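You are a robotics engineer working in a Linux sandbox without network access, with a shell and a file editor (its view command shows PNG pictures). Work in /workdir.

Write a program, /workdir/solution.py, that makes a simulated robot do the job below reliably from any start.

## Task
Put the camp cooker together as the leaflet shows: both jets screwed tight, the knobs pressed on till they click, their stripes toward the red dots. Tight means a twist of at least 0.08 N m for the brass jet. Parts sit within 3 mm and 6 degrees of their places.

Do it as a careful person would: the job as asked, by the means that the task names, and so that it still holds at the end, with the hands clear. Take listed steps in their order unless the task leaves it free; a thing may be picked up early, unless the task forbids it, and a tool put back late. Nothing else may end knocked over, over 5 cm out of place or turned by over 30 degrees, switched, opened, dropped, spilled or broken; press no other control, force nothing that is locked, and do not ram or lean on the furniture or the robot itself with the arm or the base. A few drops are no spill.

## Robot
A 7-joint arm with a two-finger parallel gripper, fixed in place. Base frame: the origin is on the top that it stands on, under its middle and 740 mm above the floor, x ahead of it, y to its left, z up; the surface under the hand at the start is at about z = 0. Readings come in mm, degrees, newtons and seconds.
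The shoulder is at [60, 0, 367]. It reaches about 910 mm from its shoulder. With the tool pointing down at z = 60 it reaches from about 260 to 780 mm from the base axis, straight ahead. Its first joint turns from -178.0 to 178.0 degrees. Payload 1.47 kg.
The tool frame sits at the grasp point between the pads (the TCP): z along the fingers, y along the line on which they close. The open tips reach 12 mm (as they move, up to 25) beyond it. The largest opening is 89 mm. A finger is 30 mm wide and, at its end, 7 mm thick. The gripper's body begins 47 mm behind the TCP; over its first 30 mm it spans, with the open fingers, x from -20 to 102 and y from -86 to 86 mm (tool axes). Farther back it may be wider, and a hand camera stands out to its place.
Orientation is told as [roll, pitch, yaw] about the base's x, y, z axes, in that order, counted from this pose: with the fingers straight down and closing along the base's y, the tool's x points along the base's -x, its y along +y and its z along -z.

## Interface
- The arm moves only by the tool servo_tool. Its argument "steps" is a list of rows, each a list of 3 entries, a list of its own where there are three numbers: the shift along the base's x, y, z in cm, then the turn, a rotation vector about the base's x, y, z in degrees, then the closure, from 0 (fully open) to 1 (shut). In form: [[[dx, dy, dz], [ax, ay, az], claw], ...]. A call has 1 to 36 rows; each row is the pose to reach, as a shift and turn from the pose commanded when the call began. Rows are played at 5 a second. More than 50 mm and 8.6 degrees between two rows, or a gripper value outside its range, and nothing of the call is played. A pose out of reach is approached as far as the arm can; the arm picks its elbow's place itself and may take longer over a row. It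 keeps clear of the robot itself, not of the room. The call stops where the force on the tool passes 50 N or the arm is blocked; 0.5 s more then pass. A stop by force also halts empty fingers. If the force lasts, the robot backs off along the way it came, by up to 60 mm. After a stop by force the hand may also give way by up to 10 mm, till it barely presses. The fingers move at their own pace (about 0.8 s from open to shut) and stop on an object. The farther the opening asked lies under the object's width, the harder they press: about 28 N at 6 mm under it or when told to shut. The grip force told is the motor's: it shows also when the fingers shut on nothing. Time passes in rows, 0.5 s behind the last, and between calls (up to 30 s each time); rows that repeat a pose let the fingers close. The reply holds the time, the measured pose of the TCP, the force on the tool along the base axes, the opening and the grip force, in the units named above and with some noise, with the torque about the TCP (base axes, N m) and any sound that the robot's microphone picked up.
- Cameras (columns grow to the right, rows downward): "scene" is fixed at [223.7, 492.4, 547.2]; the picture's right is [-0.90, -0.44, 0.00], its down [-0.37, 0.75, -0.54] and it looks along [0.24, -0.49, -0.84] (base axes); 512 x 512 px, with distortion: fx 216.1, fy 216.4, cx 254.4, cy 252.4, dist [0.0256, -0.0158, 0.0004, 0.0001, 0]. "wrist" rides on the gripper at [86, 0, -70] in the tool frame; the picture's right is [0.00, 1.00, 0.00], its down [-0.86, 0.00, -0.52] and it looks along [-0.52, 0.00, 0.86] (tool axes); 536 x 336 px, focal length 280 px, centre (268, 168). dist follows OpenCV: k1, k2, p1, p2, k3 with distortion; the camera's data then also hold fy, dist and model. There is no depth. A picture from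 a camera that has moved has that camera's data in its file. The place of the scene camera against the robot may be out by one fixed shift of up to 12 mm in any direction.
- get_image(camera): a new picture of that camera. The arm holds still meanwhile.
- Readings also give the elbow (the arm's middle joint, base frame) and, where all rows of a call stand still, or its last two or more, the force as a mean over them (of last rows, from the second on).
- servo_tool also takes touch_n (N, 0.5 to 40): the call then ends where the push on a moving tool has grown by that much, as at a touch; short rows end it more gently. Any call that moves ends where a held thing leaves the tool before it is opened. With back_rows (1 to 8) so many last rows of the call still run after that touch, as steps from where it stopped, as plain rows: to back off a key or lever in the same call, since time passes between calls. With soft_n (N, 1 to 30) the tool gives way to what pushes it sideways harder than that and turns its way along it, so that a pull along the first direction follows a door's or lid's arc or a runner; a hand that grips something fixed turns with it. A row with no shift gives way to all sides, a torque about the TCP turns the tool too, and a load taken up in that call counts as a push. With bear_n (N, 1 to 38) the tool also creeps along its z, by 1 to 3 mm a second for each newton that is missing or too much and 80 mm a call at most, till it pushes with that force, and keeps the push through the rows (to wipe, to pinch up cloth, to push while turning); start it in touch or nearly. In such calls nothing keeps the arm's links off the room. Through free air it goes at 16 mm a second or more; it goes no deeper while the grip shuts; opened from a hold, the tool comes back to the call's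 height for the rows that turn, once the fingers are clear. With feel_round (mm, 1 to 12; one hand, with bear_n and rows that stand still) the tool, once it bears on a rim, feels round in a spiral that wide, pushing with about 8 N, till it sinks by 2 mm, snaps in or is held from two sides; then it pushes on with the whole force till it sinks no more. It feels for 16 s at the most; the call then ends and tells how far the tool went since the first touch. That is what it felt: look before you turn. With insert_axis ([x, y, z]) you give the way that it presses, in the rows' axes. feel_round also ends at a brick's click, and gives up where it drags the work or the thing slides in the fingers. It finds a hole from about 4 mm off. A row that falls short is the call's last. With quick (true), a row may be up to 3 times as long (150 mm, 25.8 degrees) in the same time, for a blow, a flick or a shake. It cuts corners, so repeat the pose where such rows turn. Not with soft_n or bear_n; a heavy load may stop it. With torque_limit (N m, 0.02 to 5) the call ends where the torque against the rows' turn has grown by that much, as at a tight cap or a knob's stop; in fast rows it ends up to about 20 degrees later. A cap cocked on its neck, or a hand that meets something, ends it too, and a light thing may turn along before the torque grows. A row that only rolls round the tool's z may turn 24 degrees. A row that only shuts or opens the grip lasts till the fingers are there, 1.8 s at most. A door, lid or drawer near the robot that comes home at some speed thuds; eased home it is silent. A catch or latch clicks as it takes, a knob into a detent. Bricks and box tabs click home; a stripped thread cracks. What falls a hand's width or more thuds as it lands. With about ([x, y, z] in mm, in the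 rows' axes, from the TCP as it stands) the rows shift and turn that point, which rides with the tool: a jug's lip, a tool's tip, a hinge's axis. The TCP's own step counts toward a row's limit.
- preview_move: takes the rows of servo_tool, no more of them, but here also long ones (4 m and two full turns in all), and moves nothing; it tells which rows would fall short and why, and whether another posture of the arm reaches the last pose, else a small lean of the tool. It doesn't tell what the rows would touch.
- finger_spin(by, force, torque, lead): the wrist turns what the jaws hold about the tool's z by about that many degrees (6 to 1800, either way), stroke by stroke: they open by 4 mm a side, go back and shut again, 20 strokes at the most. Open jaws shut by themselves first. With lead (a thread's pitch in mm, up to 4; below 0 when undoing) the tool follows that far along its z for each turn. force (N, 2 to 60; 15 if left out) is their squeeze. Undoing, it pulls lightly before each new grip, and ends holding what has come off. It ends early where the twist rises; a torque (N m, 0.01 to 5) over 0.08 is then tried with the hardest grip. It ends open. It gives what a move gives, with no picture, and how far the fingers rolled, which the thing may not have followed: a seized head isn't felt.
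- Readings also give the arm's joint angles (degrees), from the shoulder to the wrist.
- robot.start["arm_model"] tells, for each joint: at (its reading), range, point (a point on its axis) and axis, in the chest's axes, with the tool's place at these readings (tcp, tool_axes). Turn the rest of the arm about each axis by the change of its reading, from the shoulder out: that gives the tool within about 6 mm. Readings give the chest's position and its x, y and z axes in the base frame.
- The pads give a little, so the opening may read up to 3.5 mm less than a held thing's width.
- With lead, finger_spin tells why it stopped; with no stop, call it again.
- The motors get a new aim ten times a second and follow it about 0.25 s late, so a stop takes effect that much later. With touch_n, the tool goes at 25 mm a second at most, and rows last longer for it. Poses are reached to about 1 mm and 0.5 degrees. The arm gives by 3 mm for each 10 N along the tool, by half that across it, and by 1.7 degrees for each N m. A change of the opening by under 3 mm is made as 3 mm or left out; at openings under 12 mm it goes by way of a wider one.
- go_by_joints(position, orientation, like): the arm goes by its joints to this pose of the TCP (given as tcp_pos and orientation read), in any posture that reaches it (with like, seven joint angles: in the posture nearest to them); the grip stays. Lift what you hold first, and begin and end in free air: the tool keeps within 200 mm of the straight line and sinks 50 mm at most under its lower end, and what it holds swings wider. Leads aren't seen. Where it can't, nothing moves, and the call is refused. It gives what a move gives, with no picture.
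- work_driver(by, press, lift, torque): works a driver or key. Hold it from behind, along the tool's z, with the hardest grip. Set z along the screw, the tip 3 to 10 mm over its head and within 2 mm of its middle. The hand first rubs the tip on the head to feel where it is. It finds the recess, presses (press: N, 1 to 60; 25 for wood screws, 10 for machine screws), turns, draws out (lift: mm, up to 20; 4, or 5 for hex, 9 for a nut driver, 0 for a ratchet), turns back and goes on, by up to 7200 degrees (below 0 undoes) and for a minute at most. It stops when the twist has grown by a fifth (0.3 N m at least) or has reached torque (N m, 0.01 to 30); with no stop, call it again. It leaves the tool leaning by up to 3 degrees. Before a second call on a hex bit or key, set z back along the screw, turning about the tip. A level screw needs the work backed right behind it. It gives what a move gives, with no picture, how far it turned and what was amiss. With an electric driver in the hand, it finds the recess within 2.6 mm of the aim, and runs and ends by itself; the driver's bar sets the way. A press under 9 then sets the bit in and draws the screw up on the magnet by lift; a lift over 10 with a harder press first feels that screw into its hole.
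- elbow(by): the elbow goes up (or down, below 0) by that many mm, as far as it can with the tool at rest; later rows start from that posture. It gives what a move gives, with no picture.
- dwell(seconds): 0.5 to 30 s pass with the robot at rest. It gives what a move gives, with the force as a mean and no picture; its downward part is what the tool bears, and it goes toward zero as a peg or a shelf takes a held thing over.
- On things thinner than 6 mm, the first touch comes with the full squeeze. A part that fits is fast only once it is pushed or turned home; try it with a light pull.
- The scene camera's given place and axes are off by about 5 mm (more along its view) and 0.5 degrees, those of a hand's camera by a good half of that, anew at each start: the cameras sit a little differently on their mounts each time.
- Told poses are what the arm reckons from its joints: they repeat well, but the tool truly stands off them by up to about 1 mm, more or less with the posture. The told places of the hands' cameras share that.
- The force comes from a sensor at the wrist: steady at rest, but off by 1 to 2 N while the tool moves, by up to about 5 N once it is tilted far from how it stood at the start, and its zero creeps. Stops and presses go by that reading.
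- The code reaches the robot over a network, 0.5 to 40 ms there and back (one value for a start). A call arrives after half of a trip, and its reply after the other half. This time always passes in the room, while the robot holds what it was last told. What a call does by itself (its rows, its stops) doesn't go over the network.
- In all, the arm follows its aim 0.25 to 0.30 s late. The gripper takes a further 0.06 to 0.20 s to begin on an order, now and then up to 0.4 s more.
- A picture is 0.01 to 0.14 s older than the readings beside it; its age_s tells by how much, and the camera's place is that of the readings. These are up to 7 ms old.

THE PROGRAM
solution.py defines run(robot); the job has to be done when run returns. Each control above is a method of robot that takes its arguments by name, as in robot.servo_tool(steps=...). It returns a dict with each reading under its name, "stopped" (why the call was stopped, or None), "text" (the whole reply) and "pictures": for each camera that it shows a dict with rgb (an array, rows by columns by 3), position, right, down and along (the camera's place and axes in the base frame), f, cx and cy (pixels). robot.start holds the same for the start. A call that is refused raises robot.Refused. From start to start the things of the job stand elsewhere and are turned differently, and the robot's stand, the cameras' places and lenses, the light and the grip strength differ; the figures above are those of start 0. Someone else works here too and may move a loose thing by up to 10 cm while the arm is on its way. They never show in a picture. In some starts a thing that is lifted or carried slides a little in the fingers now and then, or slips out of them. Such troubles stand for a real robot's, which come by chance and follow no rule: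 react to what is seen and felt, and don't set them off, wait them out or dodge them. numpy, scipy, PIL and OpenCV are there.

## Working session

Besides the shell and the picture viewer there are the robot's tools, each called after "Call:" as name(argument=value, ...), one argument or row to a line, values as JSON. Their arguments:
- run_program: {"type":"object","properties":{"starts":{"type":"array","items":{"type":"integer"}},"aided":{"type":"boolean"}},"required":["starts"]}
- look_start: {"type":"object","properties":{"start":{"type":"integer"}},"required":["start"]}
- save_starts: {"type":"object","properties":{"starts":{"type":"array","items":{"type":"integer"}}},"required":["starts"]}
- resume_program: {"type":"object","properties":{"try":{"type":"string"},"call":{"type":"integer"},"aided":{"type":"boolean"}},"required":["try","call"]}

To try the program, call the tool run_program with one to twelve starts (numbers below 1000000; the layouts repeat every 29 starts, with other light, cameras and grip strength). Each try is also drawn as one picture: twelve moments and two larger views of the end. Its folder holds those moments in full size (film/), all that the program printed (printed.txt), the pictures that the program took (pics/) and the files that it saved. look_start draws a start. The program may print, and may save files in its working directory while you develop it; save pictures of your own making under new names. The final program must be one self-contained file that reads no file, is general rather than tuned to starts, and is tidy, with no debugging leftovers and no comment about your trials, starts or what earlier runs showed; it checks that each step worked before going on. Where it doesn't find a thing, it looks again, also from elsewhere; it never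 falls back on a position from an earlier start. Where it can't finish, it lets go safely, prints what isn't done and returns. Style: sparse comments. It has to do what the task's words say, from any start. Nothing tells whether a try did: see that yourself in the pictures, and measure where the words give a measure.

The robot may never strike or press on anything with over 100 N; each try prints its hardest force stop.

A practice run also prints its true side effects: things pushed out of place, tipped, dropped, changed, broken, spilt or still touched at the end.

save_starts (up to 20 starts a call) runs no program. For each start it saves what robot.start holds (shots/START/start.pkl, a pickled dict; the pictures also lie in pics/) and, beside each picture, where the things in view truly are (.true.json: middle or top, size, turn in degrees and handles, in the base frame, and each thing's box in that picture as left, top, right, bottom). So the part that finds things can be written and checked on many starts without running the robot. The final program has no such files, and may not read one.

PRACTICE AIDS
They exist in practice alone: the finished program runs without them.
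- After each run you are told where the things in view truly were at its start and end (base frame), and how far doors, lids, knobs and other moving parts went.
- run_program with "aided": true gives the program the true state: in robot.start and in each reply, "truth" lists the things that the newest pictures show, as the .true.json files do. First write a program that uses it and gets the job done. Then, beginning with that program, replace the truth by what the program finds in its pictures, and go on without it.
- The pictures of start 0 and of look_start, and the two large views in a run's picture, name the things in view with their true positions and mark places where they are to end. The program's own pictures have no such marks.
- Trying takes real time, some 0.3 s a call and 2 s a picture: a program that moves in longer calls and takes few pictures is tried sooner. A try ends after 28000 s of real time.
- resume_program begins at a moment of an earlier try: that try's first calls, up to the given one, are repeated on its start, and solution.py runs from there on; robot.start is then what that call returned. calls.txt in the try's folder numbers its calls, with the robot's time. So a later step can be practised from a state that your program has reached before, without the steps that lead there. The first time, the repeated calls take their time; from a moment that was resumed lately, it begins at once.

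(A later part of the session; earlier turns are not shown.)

```bash
cd /workdir && cat src/c_shapes.py src/d_case.py src/e_parts.py src/f_find.py
```

```text
# ---------------------------------------------------------------- shapes
# A shape maps the eye's place to rows of: point, outward, along, polarity (1: darker inside).

def circle(radius, z, count, polarity=0, at=(0, 0)):
    angles = (np.arange(count) + 0.5) * 2 * np.pi / count
    outward = np.column_stack([np.cos(angles), np.sin(angles), 0 * angles])
    return np.column_stack([outward * radius + [*at, z], outward, np.cross(UP, outward), 0 * angles + polarity])


def stroke(a, b, outward, count, polarity):
    a, b = np.array(a, float), np.array(b, float)
    points = np.linspace(a, b, count + 2)[1:-1]
    return np.column_stack([points, np.tile([*outward, *(b - a) / np.linalg.norm(b - a), polarity], (count, 1))])


def polygon(corners, z, counts, polarity):
    points = [np.array([*c, z], float) for c in corners]
    return np.vstack([stroke(a, b, np.cross(b - a, UP) / np.linalg.norm(b - a), n, polarity)
                      for a, b, n in zip(points, points[1:] + points[:1], counts * 2)])


def rectangle(x, y, half_x, half_y, z, counts, polarity):
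    return polygon([(x - half_x, y - half_y), (x + half_x, y - half_y), (x + half_x, y + half_y), (x - half_x, y + half_y)],
                   z, counts, polarity)


def outline(eye, profile, count, polarity):
    """The silhouette, from above, of a turned part with the given radii at the given heights."""
    rings = np.array([circle(radius, z, count, polarity) for radius, z in profile])
    slant = ((rings[..., :3] - eye) * rings[..., 3:6]).sum(2) / (eye[2] - rings[..., 2])
    return rings[slant.argmax(0), np.arange(count)]


def rod(eye, a, b, radius, count, polarity=1):
    a, b = np.array(a, float), np.array(b, float)
    side = np.cross(b - a, a - eye)
    side /= np.linalg.norm(side) + 1e-9
    return np.vstack([stroke(a + s * radius * side, b + s * radius * side, s * side, count, polarity) for s in (-1, 1)])


def bar(eye, a, b, half_width, height, count):
    """The silhouette of a level bar whose top runs from a to b."""
    a, b = np.array(a, float), np.array(b, float)
    side = np.cross(b - a, UP) / np.linalg.norm(b - a)
    rows = []
    for outward in (side, -side):
        shift = outward * half_width - UP * height * ((eye - a) @ outward > half_width)
        rows.append(stroke(a + shift, b + shift, outward, count, 1))
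    return np.vstack(rows)


def drum(*profile):
    return np.vstack([circle(radius, z, 24)[:, :3] for radius, z in profile])


def box(half_x, half_y, low, high):
    return np.array([(x, y, z) for x in (-half_x, half_x) for y in (-half_y, half_y) for z in (low, high)], float)


def solid(pieces, count=32):
    """The silhouette, from any side, of a part made of convex pieces that are given by their corners."""
    def shape(eye):
        sight = -eye / np.linalg.norm(eye)
        across = np.linalg.svd(sight[None])[2][1]
        plane = np.column_stack([across, np.cross(sight, across)])

        def flat(points):
            return (1000 * (points - eye) @ plane / ((points - eye) @ sight)[:, None]).astype(np.float32)

        hulls, rows = [piece[cv2.convexHull(flat(piece), returnPoints=False)[:, 0]] for piece in pieces], []
        for hull in hulls:
            ways = np.roll(hull, -1, 0) - hull
            ends = np.cumsum([0, *np.linalg.norm(ways @ plane, axis=1)])
            share, index = np.modf(np.interp(np.linspace(0, ends[-1], count, endpoint=False), ends, np.arange(len(ends))))
            along = ways[index.astype(int)]
            points = hull[index.astype(int)] + share[:, None] * along
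            outward = np.cross(along, points - eye)
            hidden = np.zeros(count, bool)
            for other in (flat(other) for other in hulls if other is not hull):
                hidden |= [cv2.pointPolygonTest(other, point, False) > 0 for point in flat(points).tolist()]
            rows.append(np.column_stack([points, *(v / np.linalg.norm(v, axis=1, keepdims=True) for v in (outward, along)),
                                         np.zeros(count)])[~hidden])
        return np.vstack(rows)
    return shape


def open_fingers(eye):
    return np.vstack([rows for s in (-1, 1) for rows in (
        stroke((-11, s * 44.3, 10.45), (12, s * 44.3, 10.45), UP, 10, 1),
        stroke((-13.8, s * 44.3, 7), (-13.8, s * 44.3, -24), (-1, 0, 0), 10, 1),
        stroke((15, s * 47.5, 10.65), (15, s * 51, 10.65), UP, 6, 1),
        stroke((15, s * 51.9, 9), (15, s * 51.9, -3), (0, s, 0), 6, 1),
        stroke((15, s * 53, -10), (15, s * 53, -28), (0, s, 0), 6, 1))])


DECK, BURNER_Y, SPINDLE_Y, DOT_Y = 55.3, 9.1, -85.0, -62.0
SIDES = (-80.0, 80.0)
SLOTS = ((-159.9, 5.1, 90.0), (-75.9, 91.0, 0.0), (75.9, 91.0, 0.0), (159.9, 5.1, 90.0))
SLOT_TOP, RACK_FLOOR = 73.1, 6.0
CORNERS = ((41, 41), (-41, 41), (-41, -41), (41, -41))


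def case_edges():
    rows = [stroke((-160, -104.4, DECK), (160, -104.4, DECK), (0, -1, 0), 24, -1)]
    for x in SIDES:
        rows += [circle(2.9, DECK, 12, 1, (x, DOT_Y)), circle(8, DECK, 16, 1, (x, SPINDLE_Y)),
                 polygon([(x - 30.6, -90.75), (x - 21.2, -90.75), (x - 25.9, -76)], DECK, [3, 4, 4], 1),
                 polygon([(x + 23.3, -89.8), (x + 28.5, -89.8), (x + 25.9, -81.5)], DECK, [2, 3, 3], 1)]
        rows += [circle(5.1, 63.1, 10, 1, (x + dx, BURNER_Y + dy)) for dx, dy in CORNERS]
    for x, y, yaw in SLOTS:
        rows.append(moved(rectangle(0, 0, 71, 2.9, SLOT_TOP, [16, 2], 1), upright(x, y, 0, yaw)))
    return np.vstack(rows)


CASE_EDGES = case_edges()


def case_shape(eye):
    return CASE_EDGES


def marks(view):
    """The spots of a picture that are redder or bluer than their surroundings, as places on the deck."""
    logs = np.log(view.rgb + 8)
    red, green, blue = (logs - cv2.medianBlur((logs * 35).astype(np.uint8), 21) / 35).transpose(2, 0, 1)
    spots = []
    for tint in (red - np.maximum(green, blue), blue - red):
        _, _, stats, centres = cv2.connectedComponentsWithStats(((tint > 0.25) * view.free).astype(np.uint8))
        places = view.on_plane(centres[1:], DECK)
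        area = stats[1:, 4] * (np.linalg.norm(places - view.camera.p, axis=1) / view.f) ** 2
        spots.append(places[(stats[1:, 4] >= 2) & (area > 5) & (area < 200)])
    return spots


def case_guesses(view):
    """Frames that fit a red dot with a blue flame mark at the right distance."""
    (dots, flames), flame = marks(view), np.array([-25.9, -85.8 - DOT_Y, 0])
    for dot in dots[:100]:
        for way in flames - dot:
            if abs(np.linalg.norm(way) - np.linalg.norm(flame)) < 3.5:
                yaw = np.degrees(np.arctan2(way[1], way[0]) - np.arctan2(flame[1], flame[0]))
                yield from (upright(*(dot - turn('z', yaw) @ [x, DOT_Y, 0])[:2], 0, yaw) for x in SIDES)


def find_case(views, guesses=()):
    """The best fit of the cooker in any of the views, and the share of its edges that show."""
    best = None, 0.0
    for view in views:
        for guess in (*guesses, *case_guesses(view)):
            frame, _ = fit(case_shape, guess, [view], (10, 10, 4, 0.3, 0.3, 5), (10, 8, 6, 4, 3, 2, 1.5))
            merit = (np.abs(match(view, case_shape, frame, 1.5)[1]) < 0.9).sum() / len(CASE_EDGES)
            if merit > best[1]:
                best = frame, merit
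    return best


def jet_shape(eye):
    return outline(eye, [(7.8, 0.3), (7.8, 10.7), (6.4, 11.9)], 32, 0)


def dish_shape(eye):
    return np.vstack([circle(45.15, 14, 48), circle(42.6, 14, 48), circle(15.7, 2, 32)])


def ring_shape(radius):
    return lambda eye: np.vstack([circle(radius, 34, 48), circle(16.2, 34, 28)])


def cap_shape(radius):
    return lambda eye: outline(eye, [(radius, 7), (radius, 13)], 48, 1)


def knob_shape(eye):
    """The stripe points along x."""
    base = outline(eye, [(14.7, 0.3), (14.7, 10.4)], 32, 1)
    fin = rectangle(0, 0, 14.3, 3.7, 25, [10, 4], 1)
    sight = base[:, :3] - eye
    behind_fin = [np.all(np.abs(eye[:2] + sight[:, :2] * ((z - eye[2]) / sight[:, 2:])) < [15, 4.5], axis=1) for z in range(11, 26, 2)]
    sight = fin[:, :3] - eye
    clear = np.linalg.norm(eye[:2] + sight[:, :2] * ((10.4 - eye[2]) / sight[:, 2:]), axis=1) > 15.5
    far = (sight * fin[:, 3:6]).sum(1) > 0
    return np.vstack([base[~np.any(behind_fin, axis=0)], fin[clear & far], rectangle(7.5, 0, 6.05, 2.05, 25, [7, 2], -1)])


def support_shape(eye):
    rows = []
    for (x, y), (x2, y2) in zip(CORNERS, CORNERS[1:] + CORNERS[:1]):
        rows += [bar(eye, (x / 10, y / 10, 61.5), (x, y, 61.5), 2.35, 10, 7), rod(eye, (x, y, 28), (x2, y2, 28), 1.8, 7)]
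        if np.hypot(x - eye[0], y - eye[1]) > 0.25 * eye[2]:
            rows.append(rod(eye, (x, y, -3), (x, y, 50), 2.75, 7))
    return np.vstack(rows)


def bead_ends(eye):
    return np.vstack([stroke((end, y - 0.7, z), (end, y + 0.7, z), (np.sign(end), 0, 0), 6, 0)
                      for end in (-70, 70) for z in [82 + (-2.4 if (eye[0] - end) * end > 0 else 2.4)] for y in (-1.8, 1.8)])


def shield_shape(eye):
    """The bead along the top and, from the side, the upright edges."""
    rows = [rod(eye, (-70, 0, 82), (70, 0, 82), 3, 24, 0), bead_ends(eye)]
    if abs(eye[1]) > 15:
        rows += [stroke((end, 0, 25), (end, 0, 78), (np.sign(end), 0, 0), 14, 0) for end in (-70, 70)]
    return np.vstack(rows)


def spokes(inside, outside, count=12):
    return [(inside * unit(a), outside * unit(a)) for a in np.arange(count) * 360 / count]


def flanks(a, b, width, count):
    side = np.cross(np.subtract(b, a), UP)
    side *= width / np.linalg.norm(side)
    return [(p, p + s * side) for p in np.linspace(a, b, count) for s in (-1, 1)]


# A sketch finds a thing from above: at a height, a tint is stronger at the first point of each pair.
Sketch = namedtuple('Sketch', 'tint contrast height pairs yaws')
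# A hold: the fingertips' place on the part (lowest corner's height), the tool's heading there, the part's
# width there, and how far the fingers shift along the part when the tool leans.
Hold = namedtuple('Hold', 'x y tips heading width shift')
LEANS = sorted(range(-30, 31, 3), key=abs)


class Kind:
    """symmetry is the least turn that leaves the part the same; entry is how far it goes down into its seat."""

    def __init__(self, name, shape, half, height, symmetry, entry, holds, sketch):
        self.name, self.shape, self.half, self.height = name, shape, half, height
        self.symmetry, self.entry, self.holds, self.sketch = symmetry, entry, holds, sketch
        self.spare_holds, self.slack, self.leans = [], 18.0, LEANS
        if len(half) == 1:
            self.blocks, rim = [(0, 0, 0, 0, 0, half[0], height)], circle(half[0], 0, 16)
        else:
            self.blocks, rim = [(0, 0, 0, *half, 0, height)], rectangle(0, 0, *half, 0, [12, 8], 0)
        self.points = np.vstack([rim[:, :3], rim[::2, :3] / 2, rim[:, :3] + height * UP])


def ring(name, radius):
    return Kind(name, ring_shape(radius + 0.05), (radius,), 34, 0, 12.5, [Hold(0, 0, 19, 0, 2 * radius, 0)],
                Sketch('pale', 0.1, 34, spokes(radius - 3, radius + 4) + spokes(19, 12, 8), [0]))


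def cap(name, radius):
    return Kind(name, cap_shape(radius - 0.1), (radius,), 15, 0, 7, [Hold(0, 0, 3.5, 0, 2 * radius, 6)],
                Sketch('dark', 0.5, 11, spokes(radius - 3, radius + 4), [0]))


JET = Kind('brass jet', jet_shape, (8,), 13, 0, 8, [Hold(0, 0, 2.5, 0, 16, 8)], Sketch('yellow', 0.4, 7, spokes(3, 14, 8), [0]))
JET.leans = [0]
DISH = Kind('drip dish', dish_shape, (45,), 14, 0, 14, [Hold(0, y, 4.5, 0, 5, 0) for y in (42.5, -42.5)],
            Sketch('pale', 0.1, 4, spokes(21, 10) + spokes(36, 54), [0]))
RINGS = ring('large burner ring', 27), ring('small burner ring', 22)
CAPS = cap('large burner cap', 29), cap('small burner cap', 24)
SUPPORT = Kind('pan support', support_shape, (45, 45), 62, 90, 8, [Hold(0, 0, 48, 0, 37, 0)],
               Sketch('dark', 0.4, 58, [pair for x, y in CORNERS for pair in flanks((x / 3, y / 3, 0), (x * 0.8, y * 0.8, 0), 9, 3)],
                      range(0, 90, 5)))
SUPPORT.blocks = [(0, 0, 45, 58, 0, 3, 62), (0, 0, -45, 58, 0, 3, 62), (0, 0, 0, 41, 41, 3, 31)]
KNOB = Kind('gas knob', knob_shape, (15,), 25, 360, 9, [Hold(0, 0, 11.3, heading, 10, 8) for heading in (0, 180)],
            Sketch('dark', 0.5, 9, spokes(10, 22), [0]))
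KNOB.spare_holds = [Hold(0, 0, 2.5, heading, 29.4, 8) for heading in range(0, 360, 30)]
SHIELD = Kind('wind shield', shield_shape, (70, 3), 85, 180, 18, [Hold(0, 0, 34, 0, 2, 0)],
              Sketch('green', 0.1, 88, flanks((-64, 0, 0), (64, 0, 0), 8, 8) + spokes(66, 78, 2) * 2, range(0, 180, 3)))
SHIELD.slack, SHIELD.leans = 13.0, LEANS[:11]
LEAFLET = Sketch('pale', 0.08, 2, [(p + [0, 6, 0], p - [0, 6, 0]) for p in np.linspace((-200, 0, 0), (200, 0, 0), 14)]
                 + [(np.array([s * 200, 8, 0]), np.array([s * 222, 8, 0])) for s in (-1, 1)] * 2, np.arange(-130, -49, 1.5))


# ---------------------------------------------------------------- finding things

def tints(logs):
    red, green, blue = np.moveaxis(logs.astype(np.float32), -1, 0)
    yellow = (red + green) / 2 - blue
    return {'dark': -green, 'yellow': yellow, 'pale': -yellow,
            'green': (np.exp(green) - np.exp(red)) / np.exp(np.nanpercentile(green, 70))}


class TopView:
    """Pictures laid together on level planes, as if seen from straight above."""
    CELL, RIM = 2.0, 115

    def __init__(self, views, low, high):
        self.views, self.planes = views, {}
        self.points = np.stack(np.meshgrid(*(np.arange(a, b, self.CELL) for a, b in zip(low, high)), indexing='ij'), -1)

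    def tints(self, z):
        if z not in self.planes:
            points, total, weights = np.insert(self.points, 2, z, axis=-1), 0.0, 1e-12
            for view in self.views:
                pixels, rays = view.project(points), points - view.camera.p
                weight = view.sample(view.free, pixels) * 1e5 * rays[..., 2] ** 8 / (rays ** 2).sum(-1) ** 5
                total, weights = total + np.log(view.sample(view.rgb, pixels) + 8) * weight[..., None], weights + weight
            self.planes[z] = tints(np.where(weights[..., None] > 1e-6, total / weights[..., None], np.nan))
        return self.planes[z]

    def peaks(self, sketch, count, allowed=None):
        """The places that are most like the sketch, as (score, frame)."""
        tint = np.pad(self.tints(sketch.height)[sketch.tint] / sketch.contrast, self.RIM, constant_values=np.nan)
        rows, columns = self.points.shape[:2]
        best, yaws = np.full((rows, columns), -1, np.float32), np.zeros((rows, columns))
        for yaw in sketch.yaws:
            score = np.zeros_like(best)
            for (i, j, _), (k, m, _) in np.round(np.array(sketch.pairs) @ turn('z', yaw).T / self.CELL).astype(int) + self.RIM:
                score += cv2.patchNaNs(np.clip(tint[i:i + rows, j:j + columns] - tint[k:k + rows, m:m + columns], -1, 1), 0)
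            score = cv2.GaussianBlur(score / len(sketch.pairs), (0, 0), 0.7)
            yaws[score > best] = yaw
            best = np.maximum(best, score)
        if allowed is not None:
            best[~allowed] = -1
        found = []
        while len(found) < count and best.max() > 0.3:
            i, j = np.unravel_index(best.argmax(), best.shape)
            found.append((float(best[i, j]), upright(*self.points[i, j], 0, yaws[i, j])))
            best[max(i - 12, 0):i + 13, max(j - 12, 0):j + 13] = -1
        return found


def best_views(views, point, count=3):
    rays = np.array([point - view.camera.p for view in views])
    merit = [view.sees(point[None])[0] * ray[2] ** 4 / (ray @ ray) ** 3 for view, ray in zip(views, rays)]
    return [views[i] for i in np.argsort(merit)[::-1][:count] if merit[i] > 0.3 * max(merit)]


def measure(kind, frame, views, reaches=(4, 3, 2, 1.5)):
    """Fits a part that stands about at the frame; a knob is tried in all directions."""
    spread = (5, 5, 0, 0, 0, 8 if kind.symmetry else 0)
    turns = range(0, 360, 20) if kind is KNOB else [0]
    fits = [fit(kind.shape, frame * upright(0, 0, 0, yaw), views, spread, reaches) for yaw in turns]
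    return max(fits, key=lambda f: f[1] + (stripe_light(f[0], views) if kind is KNOB else 0))


def stripe_light(frame, views):
    """About 1 where the knob's white stripe shows, and 0 where it doesn't."""
    points = frame.place([[(x, 0, 25) for x in (4, 7.5, 11)], [(x, 0, 25) for x in (-4, -7.5, -11)]])
    lit, plain = np.mean([np.log(view.sample(view.rgb, view.project(points)).min(-1) + 20) for view in views], axis=0)
    return float(np.clip(lit - plain.mean(), 0, 1.2).mean())


Part = namedtuple('Part', 'kind frame')


def find_parts(top, wanted, allowed):
    """Up to the wanted number of each kind, from the surest down."""
    candidates = []
    for kind in {kind.name: kind for kind in wanted}.values():
        for score, frame in top.peaks(kind.sketch, wanted.count(kind) + 4, allowed):
            views = best_views(top.views, frame.p + kind.height * UP)
            if not views:
                continue
            frame, share = measure(kind, raised(frame, RACK_FLOOR * (kind is SHIELD)), views)
            if score > 0.45 and share > 0.4:
                candidates.append((score * share, Part(kind, frame)))
    parts, wanted = [], list(wanted)
    for _, part in sorted(candidates, key=lambda c: -c[0]):
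        apart = all(np.linalg.norm((part.frame.p - p.frame.p)[:2]) > max(min(part.kind.half), min(p.kind.half), 20) for p in parts)
        if apart and part.kind in wanted:
            wanted.remove(part.kind)
            parts.append(part)
    return parts
```

```bash
cd /workdir && cat src/g_room.py src/g_stray.py
```

```text
# ---------------------------------------------------------------- keeping clear
# A block stands on the table and is a row of: x, y, yaw, half length, half width, corner radius, top.

STAND_BLOCKS = [(-30, 41.5, 0, 167, 171.5, 0, 100), (60, 0, 0, 0, 0, 65, 420)]
CASE_BLOCKS = ([(6, 0, 0, 178, 105, 0, DECK)] + [(x, y, yaw, 74, 6, 0, SLOT_TOP) for x, y, yaw in SLOTS]
               + [(x, y, 0, 0, 0, radius, top) for x in SIDES
                  for y, radius, top in ((BURNER_Y, 14.5, 69), (BURNER_Y, 2.5, 77), (SPINDLE_Y, 3, 67))]
               + [(x + dx, BURNER_Y + dy, 0, 0, 0, 7, 63) for x in SIDES for dx, dy in CORNERS])
LEAFLET_BLOCKS = [(0, (193 + y) / 2, 0, 212, (193 - y) / 2, 0, min(268, 2 * y + 30)) for y in range(0, 135, 15)]
RACK_BLOCKS = [(0, 0, 0, 58, 22, 0, 21)]
DETOUR = 6.0


def blocks_at(rows, frame):
    rows = np.array(rows, float)
    rows[:, [0, 1, 6]] = upright(*frame.p, frame.yaw).place(rows[:, [0, 1, 6]])
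    rows[:, 2] += frame.yaw
    return rows


def distances(blocks, points):
    """How far each point is beside each block near by, and how far above its top."""
    middle = points[:, :2].mean(0)
    span = np.linalg.norm(points[:, :2] - middle, axis=1).max() + 40
    near = np.linalg.norm(blocks[:, :2] - middle, axis=1) < span + np.hypot(blocks[:, 3], blocks[:, 4]) + blocks[:, 5]
    x, y, yaw, length, width, radius, top = blocks[near & (blocks[:, 6] + 70 > points[:, 2].min())].T
    dx, dy, cos, sin = points[:, :1] - x, points[:, 1:2] - y, np.cos(np.radians(yaw)), np.sin(np.radians(yaw))
    u, v = np.abs(dx * cos + dy * sin) - length, np.abs(dy * cos - dx * sin) - width
    return np.hypot(np.maximum(u, 0), np.maximum(v, 0)) + np.minimum(np.maximum(u, v), 0) - radius, points[:, 2:] - top


def gap(blocks, points):
    """The least distance of the points from the blocks; heights are better known, so they count threefold."""
    beside, above = distances(blocks, points)
    return np.maximum(beside, 3 * above).min(initial=40)


def hand_points(opening):
    """The hand's undersides, from the fingertips up to the wrist, in the tool's frame."""
    inner, tip = opening / 2, finger_reach(opening)
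    faces = ((-15, 15, inner, inner + 7, tip, 5), (-15, 15, inner + 7, inner + 15, tip - 17, 8),
             (-15, 15, inner + 15, inner + 26, tip - 45, 10), (-22, 22, 0, inner + 42, -44, 15),
             (22, 103, 0, 13, -63, 7), (-40, 40, 0, 75, -75, 20), (-55, 55, 0, 75, -130, 28), (-70, 70, 0, 70, -200, 35))
    return np.array([(x, side * y, z) for x0, x1, y0, y1, z, step in faces for side in (-1, 1)
                     for x in np.linspace(x0, x1, int((x1 - x0) / step) + 2) for y in np.linspace(y0, y1, int((y1 - y0) / step) + 2)])


def grasp_pose(hold, frame, spin, lean):
    """The tool's pose for a hold on a part at the frame, with the hold turned by spin about the part's axis."""
    heading = frame.yaw + spin + hold.heading
    R, tip = axes(heading, lean), finger_reach(hold.width)
    p = (frame * upright(0, 0, 0, spin)).place([hold.x, hold.y, 0]) - R @ [hold.shift * np.clip(lean / 15, -1, 1), 0, tip - 6]
    p[2] = frame.p[2] + hold.tips - (R @ [15 * np.sign(lean), 0, tip])[2]
    return Pose(p, heading, lean)


def side_look(shield):
    """A pose from which both ends of a shield and one of its faces show."""
    bearing = polar(shield.p)[1]
    heading = bearing + wrap(shield.yaw + 90 - bearing, 180)
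    return Pose(shield.p + 160 * UP - 45 * unit(heading), heading, 0.0)


def best_spin(kind, hold, frame, lean, blocks, lift):
    """The cheapest way round to take or leave a part at the frame, as (cost, spin)."""
    hand, best = hand_points(hold.width + kind.slack), (np.inf, 0)
    for spin in range(0, 360, kind.symmetry or 10):
        pose = grasp_pose(hold, frame, spin, lean)
        tight = max(strain(pose), strain(raised(pose, lift)))
        cost = (twist(pose) / 90) ** 2 + tight
        if abs(twist(pose)) < 155 and tight < 25 and cost < best[0]:
            room = gap(blocks, tool_at(pose).place(hand))
            if room > 1:
                best = min(best, (cost + max(0, 12 - room) ** 2 / 5, spin))
    return best


Plan = namedtuple('Plan', 'cost part seat hold lean take leave')


def plan_move(part, seat, blocks, holds, leans):
    """The cheapest hold, lean and turns that bring the part to the seat."""
    best = Plan(np.inf, part, seat, None, 0, 0, 0)
    for lean in leans:
        for hold in holds:
            cost = abs(lean) / 3 + (lean / 12) ** 2
            if cost < best.cost:
                taking, take = best_spin(part.kind, hold, part.frame, lean, blocks, 10)
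                leaving, leave = best_spin(part.kind, hold, seat, lean, blocks, part.kind.entry + 5)
                if cost + taking + leaving < best.cost:
                    best = Plan(cost + taking + leaving, part, seat, hold, lean, take, leave)
    return best


def plan_seating(part, seat, blocks):
    return plan_move(part, seat, blocks, part.kind.holds, part.kind.leans)


def free_spots(table, blocks):
    """Spots among the known places on the table, the roomiest and handiest first, as (cost, spot)."""
    hull = cv2.convexHull(np.array(table, np.float32)[:, :2].copy())
    spots = [from_polar(radius, bearing, 0) for radius in range(300, 640, 30) for bearing in range(-88, 89, 4)]
    patch = np.vstack([circle(radius, 0, 16)[:, :3] for radius in (0, 25, 50)])
    return sorted(((40 - gap(blocks, patch + spot) + abs(polar(spot)[0] - 380) / 20, spot) for spot in spots
                   if cv2.pointPolygonTest(hull, spot[:2].tolist(), False) > 0), key=lambda s: s[0])


def plan_detour(part, seat, blocks, table):
    """Sets the part down on a free spot, turned so that it can be seated from there."""
    best = Plan(np.inf, part, seat, None, 0, 0, 0)
    for _, spot in free_spots(table, blocks)[:3]:
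        for yaw in (90, -90):
            rest = upright(*spot, polar(spot)[1] + yaw)
            if gap(blocks, rest.place(part.kind.points)) > 15:
                plan = plan_move(part, rest, blocks, part.kind.holds + part.kind.spare_holds, LEANS)
                cost = plan.cost + plan_seating(Part(part.kind, rest), seat, blocks).cost + DETOUR
                if cost < best.cost:
                    best = plan._replace(cost=cost)
    return best


def rise(pose, z):
    """Poses that go up to the height z, or as straight up as the arm can."""
    top = raised(pose, max(z - pose.p[2], 0))
    return [eased(q) for q in straight(pose, top, 20) + [top]]


# A gait: the length of a row, the clearance over things and over the table, and how widely and keenly things are avoided.
Gait = namedtuple('Gait', 'step over floor berth care')
EMPTY, LADEN = Gait(45, 35, 75, 90, 0.1), Gait(22, 12, 38, 12, 1.0)


def clear_height(pose, points, blocks, gait):
    """The least height at which the points are clear of the table and of all blocks near by."""
    for limit in (-np.inf, 0):
        placed = tool_at(eased(pose)).place(points)
        beside, above = distances(blocks, placed)
        need = gait.over - above[beside < 0.6 * gait.step]
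        pose = raised(pose, need.max(initial=max(gait.floor - placed[:, 2].min(), limit)))
    return pose.p[2]


def track(a, b, blocks, margin, care):
    """A smooth curve over the table from a to b; the more care, the farther it goes round things."""
    xs, ys = np.arange(40, 760, 10), np.arange(-720, 720, 10)
    cells = np.array([(x, y, 0) for x in xs for y in ys], float)
    beside, above = distances(blocks, cells)
    height, radius = (-above * (beside < margin)).max(1), polar(cells.T)[0]
    toll = 1 + care * (2 * (height > 0) + np.minimum(height, 150) / 25) + np.maximum(270 - radius, 0) / 10 + np.maximum(radius - 500, 0) / 30
    toll[np.abs(cells[:, 1]) > 690] = 1e6
    steps = [(i, j) for i in range(-2, 3) for j in range(-2, 3) if np.gcd(i, j) == 1]
    graph = diags([toll * np.hypot(i, j) for i, j in steps], [i * len(ys) + j for i, j in steps], (len(cells), len(cells)))
    first, last = (np.linalg.norm(cells[:, :2] - p[:2], axis=1).argmin() for p in (a, b))
    _, onward = dijkstra(graph, indices=last, return_predecessors=True)
    curve = [a[:2]]
    while first != last:
        first = onward[first]
        curve.append(cells[first, :2])
    return np.vstack([a[:2], gaussian_filter1d(np.array(curve[:-1] + [b[:2]]), 1.5, axis=0, mode='nearest')[1:-1], b[:2]])


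def route(start, goal, centre, points, blocks, gait):
    """Poses that take the hand's points from start to goal, following the height of what lies under the centre's track."""
    a, b = (tool_at(q).place(centre) for q in (start, goal))
    curve = track(a, b, blocks, gait.berth, gait.care)
    along = np.cumsum([0, *np.linalg.norm(np.diff(curve, axis=0), axis=1) + 1e-6])
    first, last = (np.array([twist(q) + polar(q.p)[1] - polar(p)[1], q.lean, q.roll]) for q, p in ((start, a), (goal, b)))
    times = np.linspace(0, 1, int(max(1.2 * along[-1] / gait.step, np.linalg.norm(last - first) / 7)) + 2)
    poses = []
    for t in times:
        p = np.array([*(np.interp(t * along[-1], along, c) for c in curve.T), gait.floor])
        angles = first + t * (last - first) + [polar(p)[1], 0, 0]
        poses.append(Pose(p - axes(*angles) @ centre, *angles))
    heights = np.array([clear_height(q, points, blocks, gait) for q in poses])
    heights[[0, -1]] = np.maximum(heights[[0, -1]], [start.p[2], goal.p[2]])
    apart = np.abs(np.subtract.outer(*[np.arange(len(times))] * 2))
    heights = (heights - 0.9 * gait.step * np.maximum(apart - 1, 0)).max(1)
    way = [eased(raised(q, z - q.p[2])) for q, z in zip(poses, heights)]
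    return rise(start, heights[0]) + way[1:] + rise(goal, heights[-1])[::-1] + [goal, goal]


# ---------------------------------------------------------------- setting a fallen part right

# A regrip: the pose that takes a part, its width there, and the lean and twist at which to leave it.
Regrip = namedtuple('Regrip', 'cost pose width lean twist')
# The cooker's right wall, and the place along it for leaning a shield.
WALL, WALL_Y = 172.0, -40.0


def awkwardness(pose, opening, blocks):
    """Infinite where the arm can't take the pose or the hand has no room."""
    if strain(pose) > 20 or abs(twist(pose)) > 150:
        return np.inf
    wrist = wrist_point(pose) + grid(50, 50, [-55])
    room = min(gap(blocks, tool_at(pose).place(hand_points(opening))), gap(blocks, wrist))
    return strain(pose) + (twist(pose) / 90) ** 2 + max(0, 10 - room) ** 2 / 5 if room > 0.5 else np.inf


def lowest(pose, points):
    return tool_at(pose).place(points)[:, 2].min()


def plan_regrip(part, blocks):
    """Takes the part across its waist, so that a change of lean stands it up; failing that, by its ends, to move it clear."""
    (kind, frame), best = part, Regrip(np.inf, None, 0, 0, 0)
    body, hold, axis = BODIES[kind], (kind.spare_holds + kind.holds)[0], frame.R[:, 2]
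    corners, floor = frame.place(body.corners), max(body.lowest(frame), 0) + 1.5
    for heading in frame.yaw + np.arange(0, 360, 90 if kind is SUPPORT else 5):
        across, ahead = axes(heading, 0)[:, 1], unit(heading)
        askew, tilt = np.degrees(np.arcsin(abs(axis @ across))), np.degrees(np.arctan2(axis @ ahead, axis[2]))
        by_ends = abs(axis @ ahead) < 0.1 and askew > 45 and body.size < 60
        if askew > 15 and not by_ends:
            continue
        waist = frame.place(body.middle if by_ends else (hold.tips + 6.5) * UP) + hold.y * across
        width = np.ptp(corners @ across) if by_ends else hold.width
        tips = [(x, 0, finger_reach(width)) for x in (-15, 15)]
        turned = wrap(heading - np.degrees(np.arctan2(axis[1], axis[0]))) if 20 < frame.tilt < 160 else 180 * (tilt < 0)
        for lean in range(-30, 36, 5):
            leave = lean if by_ends else np.clip(lean - tilt, -62 if kind in CAPS else -50, 35)
            left = abs(tilt - lean + leave)
            for x in range(-10, 11, 5):
                pose = Pose(waist - axes(heading, lean) @ [x, 0, finger_reach(width) - 6.5], heading, lean)
                lift = max(floor - lowest(pose, tips), 0)
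                pose = raised(pose, lift)
                held, leaving = tool_at(pose).local(corners), pose._replace(lean=leave)
                fall = max(lowest(leaving, held) - lowest(leaving, tips), 0)
                cost = (40 if by_ends else (askew / 4) ** 2 + left / 4 + 8 * (left > 40)) + lift ** 2 + fall / 2 + (x / 8) ** 2
                cost += (lean / 30) ** 2 + (leave / 40) ** 2 + 6 * (leave > 25)
                if lift < 3.5 and cost < best.cost:
                    cost += awkwardness(pose, width + 14, blocks)
                    if cost < best.cost:
                        best = Regrip(cost, pose, width, leave, np.clip(turned, -110, 110) * (left > 20 or by_ends))
    return best


def plan_rest(start, lean, turned, points, blocks, table):
    """A pose, at the lean and about the twist, in which the points of hand and load meet the table on a free spot."""
    best = np.inf, None
    for cost, spot in free_spots(table, blocks):
        for change in (0, 20, -20, 40, -40) if lean >= -30 else [-turned]:
            pose = Pose(spot, polar(spot)[1] + turned + change, lean)
            pose = raised(pose, -lowest(pose, points))
            total = cost / 2 + np.linalg.norm(spot - start) / 40 + abs(change) / 10
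            if total < best[0] and gap(blocks, tool_at(pose).place(points)) > 12:
                best = min(best, (total + awkwardness(pose, 60, blocks), pose), key=lambda b: b[0])
    return best[1]


def plan_edge_grip(frame, blocks):
    """The pose that spans a flat shield from edge to edge, as (cost, pose, side); side is 1 where the bead is on its left."""
    options = []
    for side in (1, -1):
        heading = np.degrees(np.arctan2(frame.R[1, 2], frame.R[0, 2])) - 90 * side
        for along in (0, 20, -20, 40, -40):
            p = frame.place([along, 0, 42.5])
            pose = Pose(np.array([*p[:2], (p[2] - 2) * (p[2] > 6) + finger_reach(89)]), heading, 0.0)
            options.append((awkwardness(raised(pose, 2), 97, blocks) + abs(along) / 5 + 25 * (side < 0), pose, side))
    return min(options, key=lambda option: option[0])


def wall_pose(case):
    """The pose that leans a shield, held by its edges, against the cooker's right wall."""
    pose = Pose(case.place([WALL + 38, WALL_Y, 9.5]), case.yaw + 90, 0.0, 56.0)
    return pose._replace(p=tool_at(pose).place([0, -42.5, -12.5]))


def plan_drag(part, blocks):
    """The pose that presses on a part, and the level shift that brings the part into the open."""
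    kind, frame = part
    shadow, corners = frame.place(kind.points) * [1, 1, 0], frame.place(BODIES[kind].corners)
    way = max((60 * unit(a) for a in range(0, 360, 15)),
              key=lambda way: gap(blocks, shadow + way) + 2 * gap(blocks, shadow + way / 3) - abs(polar(shadow.mean(0) + way)[0] - 400) / 15)
    if kind is SHIELD and frame.tilt > 35:
        spots = frame.place([(x, 0, z) for x in (0, -35, 35) for z in (20, 42, 65)])
    else:
        spots = [np.array([*frame.place((84 if kind is SHIELD else kind.height / 2) * UP)[:2], corners[:, 2].max()])]
    poses = [Pose(spot - finger_reach(0) * axes(heading, lean)[:, 2], heading, lean) for spot in spots
             for heading in frame.yaw + np.arange(0, 360, 90 if kind is SHIELD else 30) for lean in (0, 12, -12, 24, -24)]
    cost, pose = min(((awkwardness(raised(pose, 5), 0, blocks) + awkwardness(shifted(pose, 5 * UP + way), 0, blocks)
                       + pose.p[2] / 3 + abs(pose.lean) / 2, pose) for pose in poses), key=lambda option: option[0])
    if cost == np.inf:
        raise Trouble(f'there is no room to reach the {kind.name}')
    return pose, way
```

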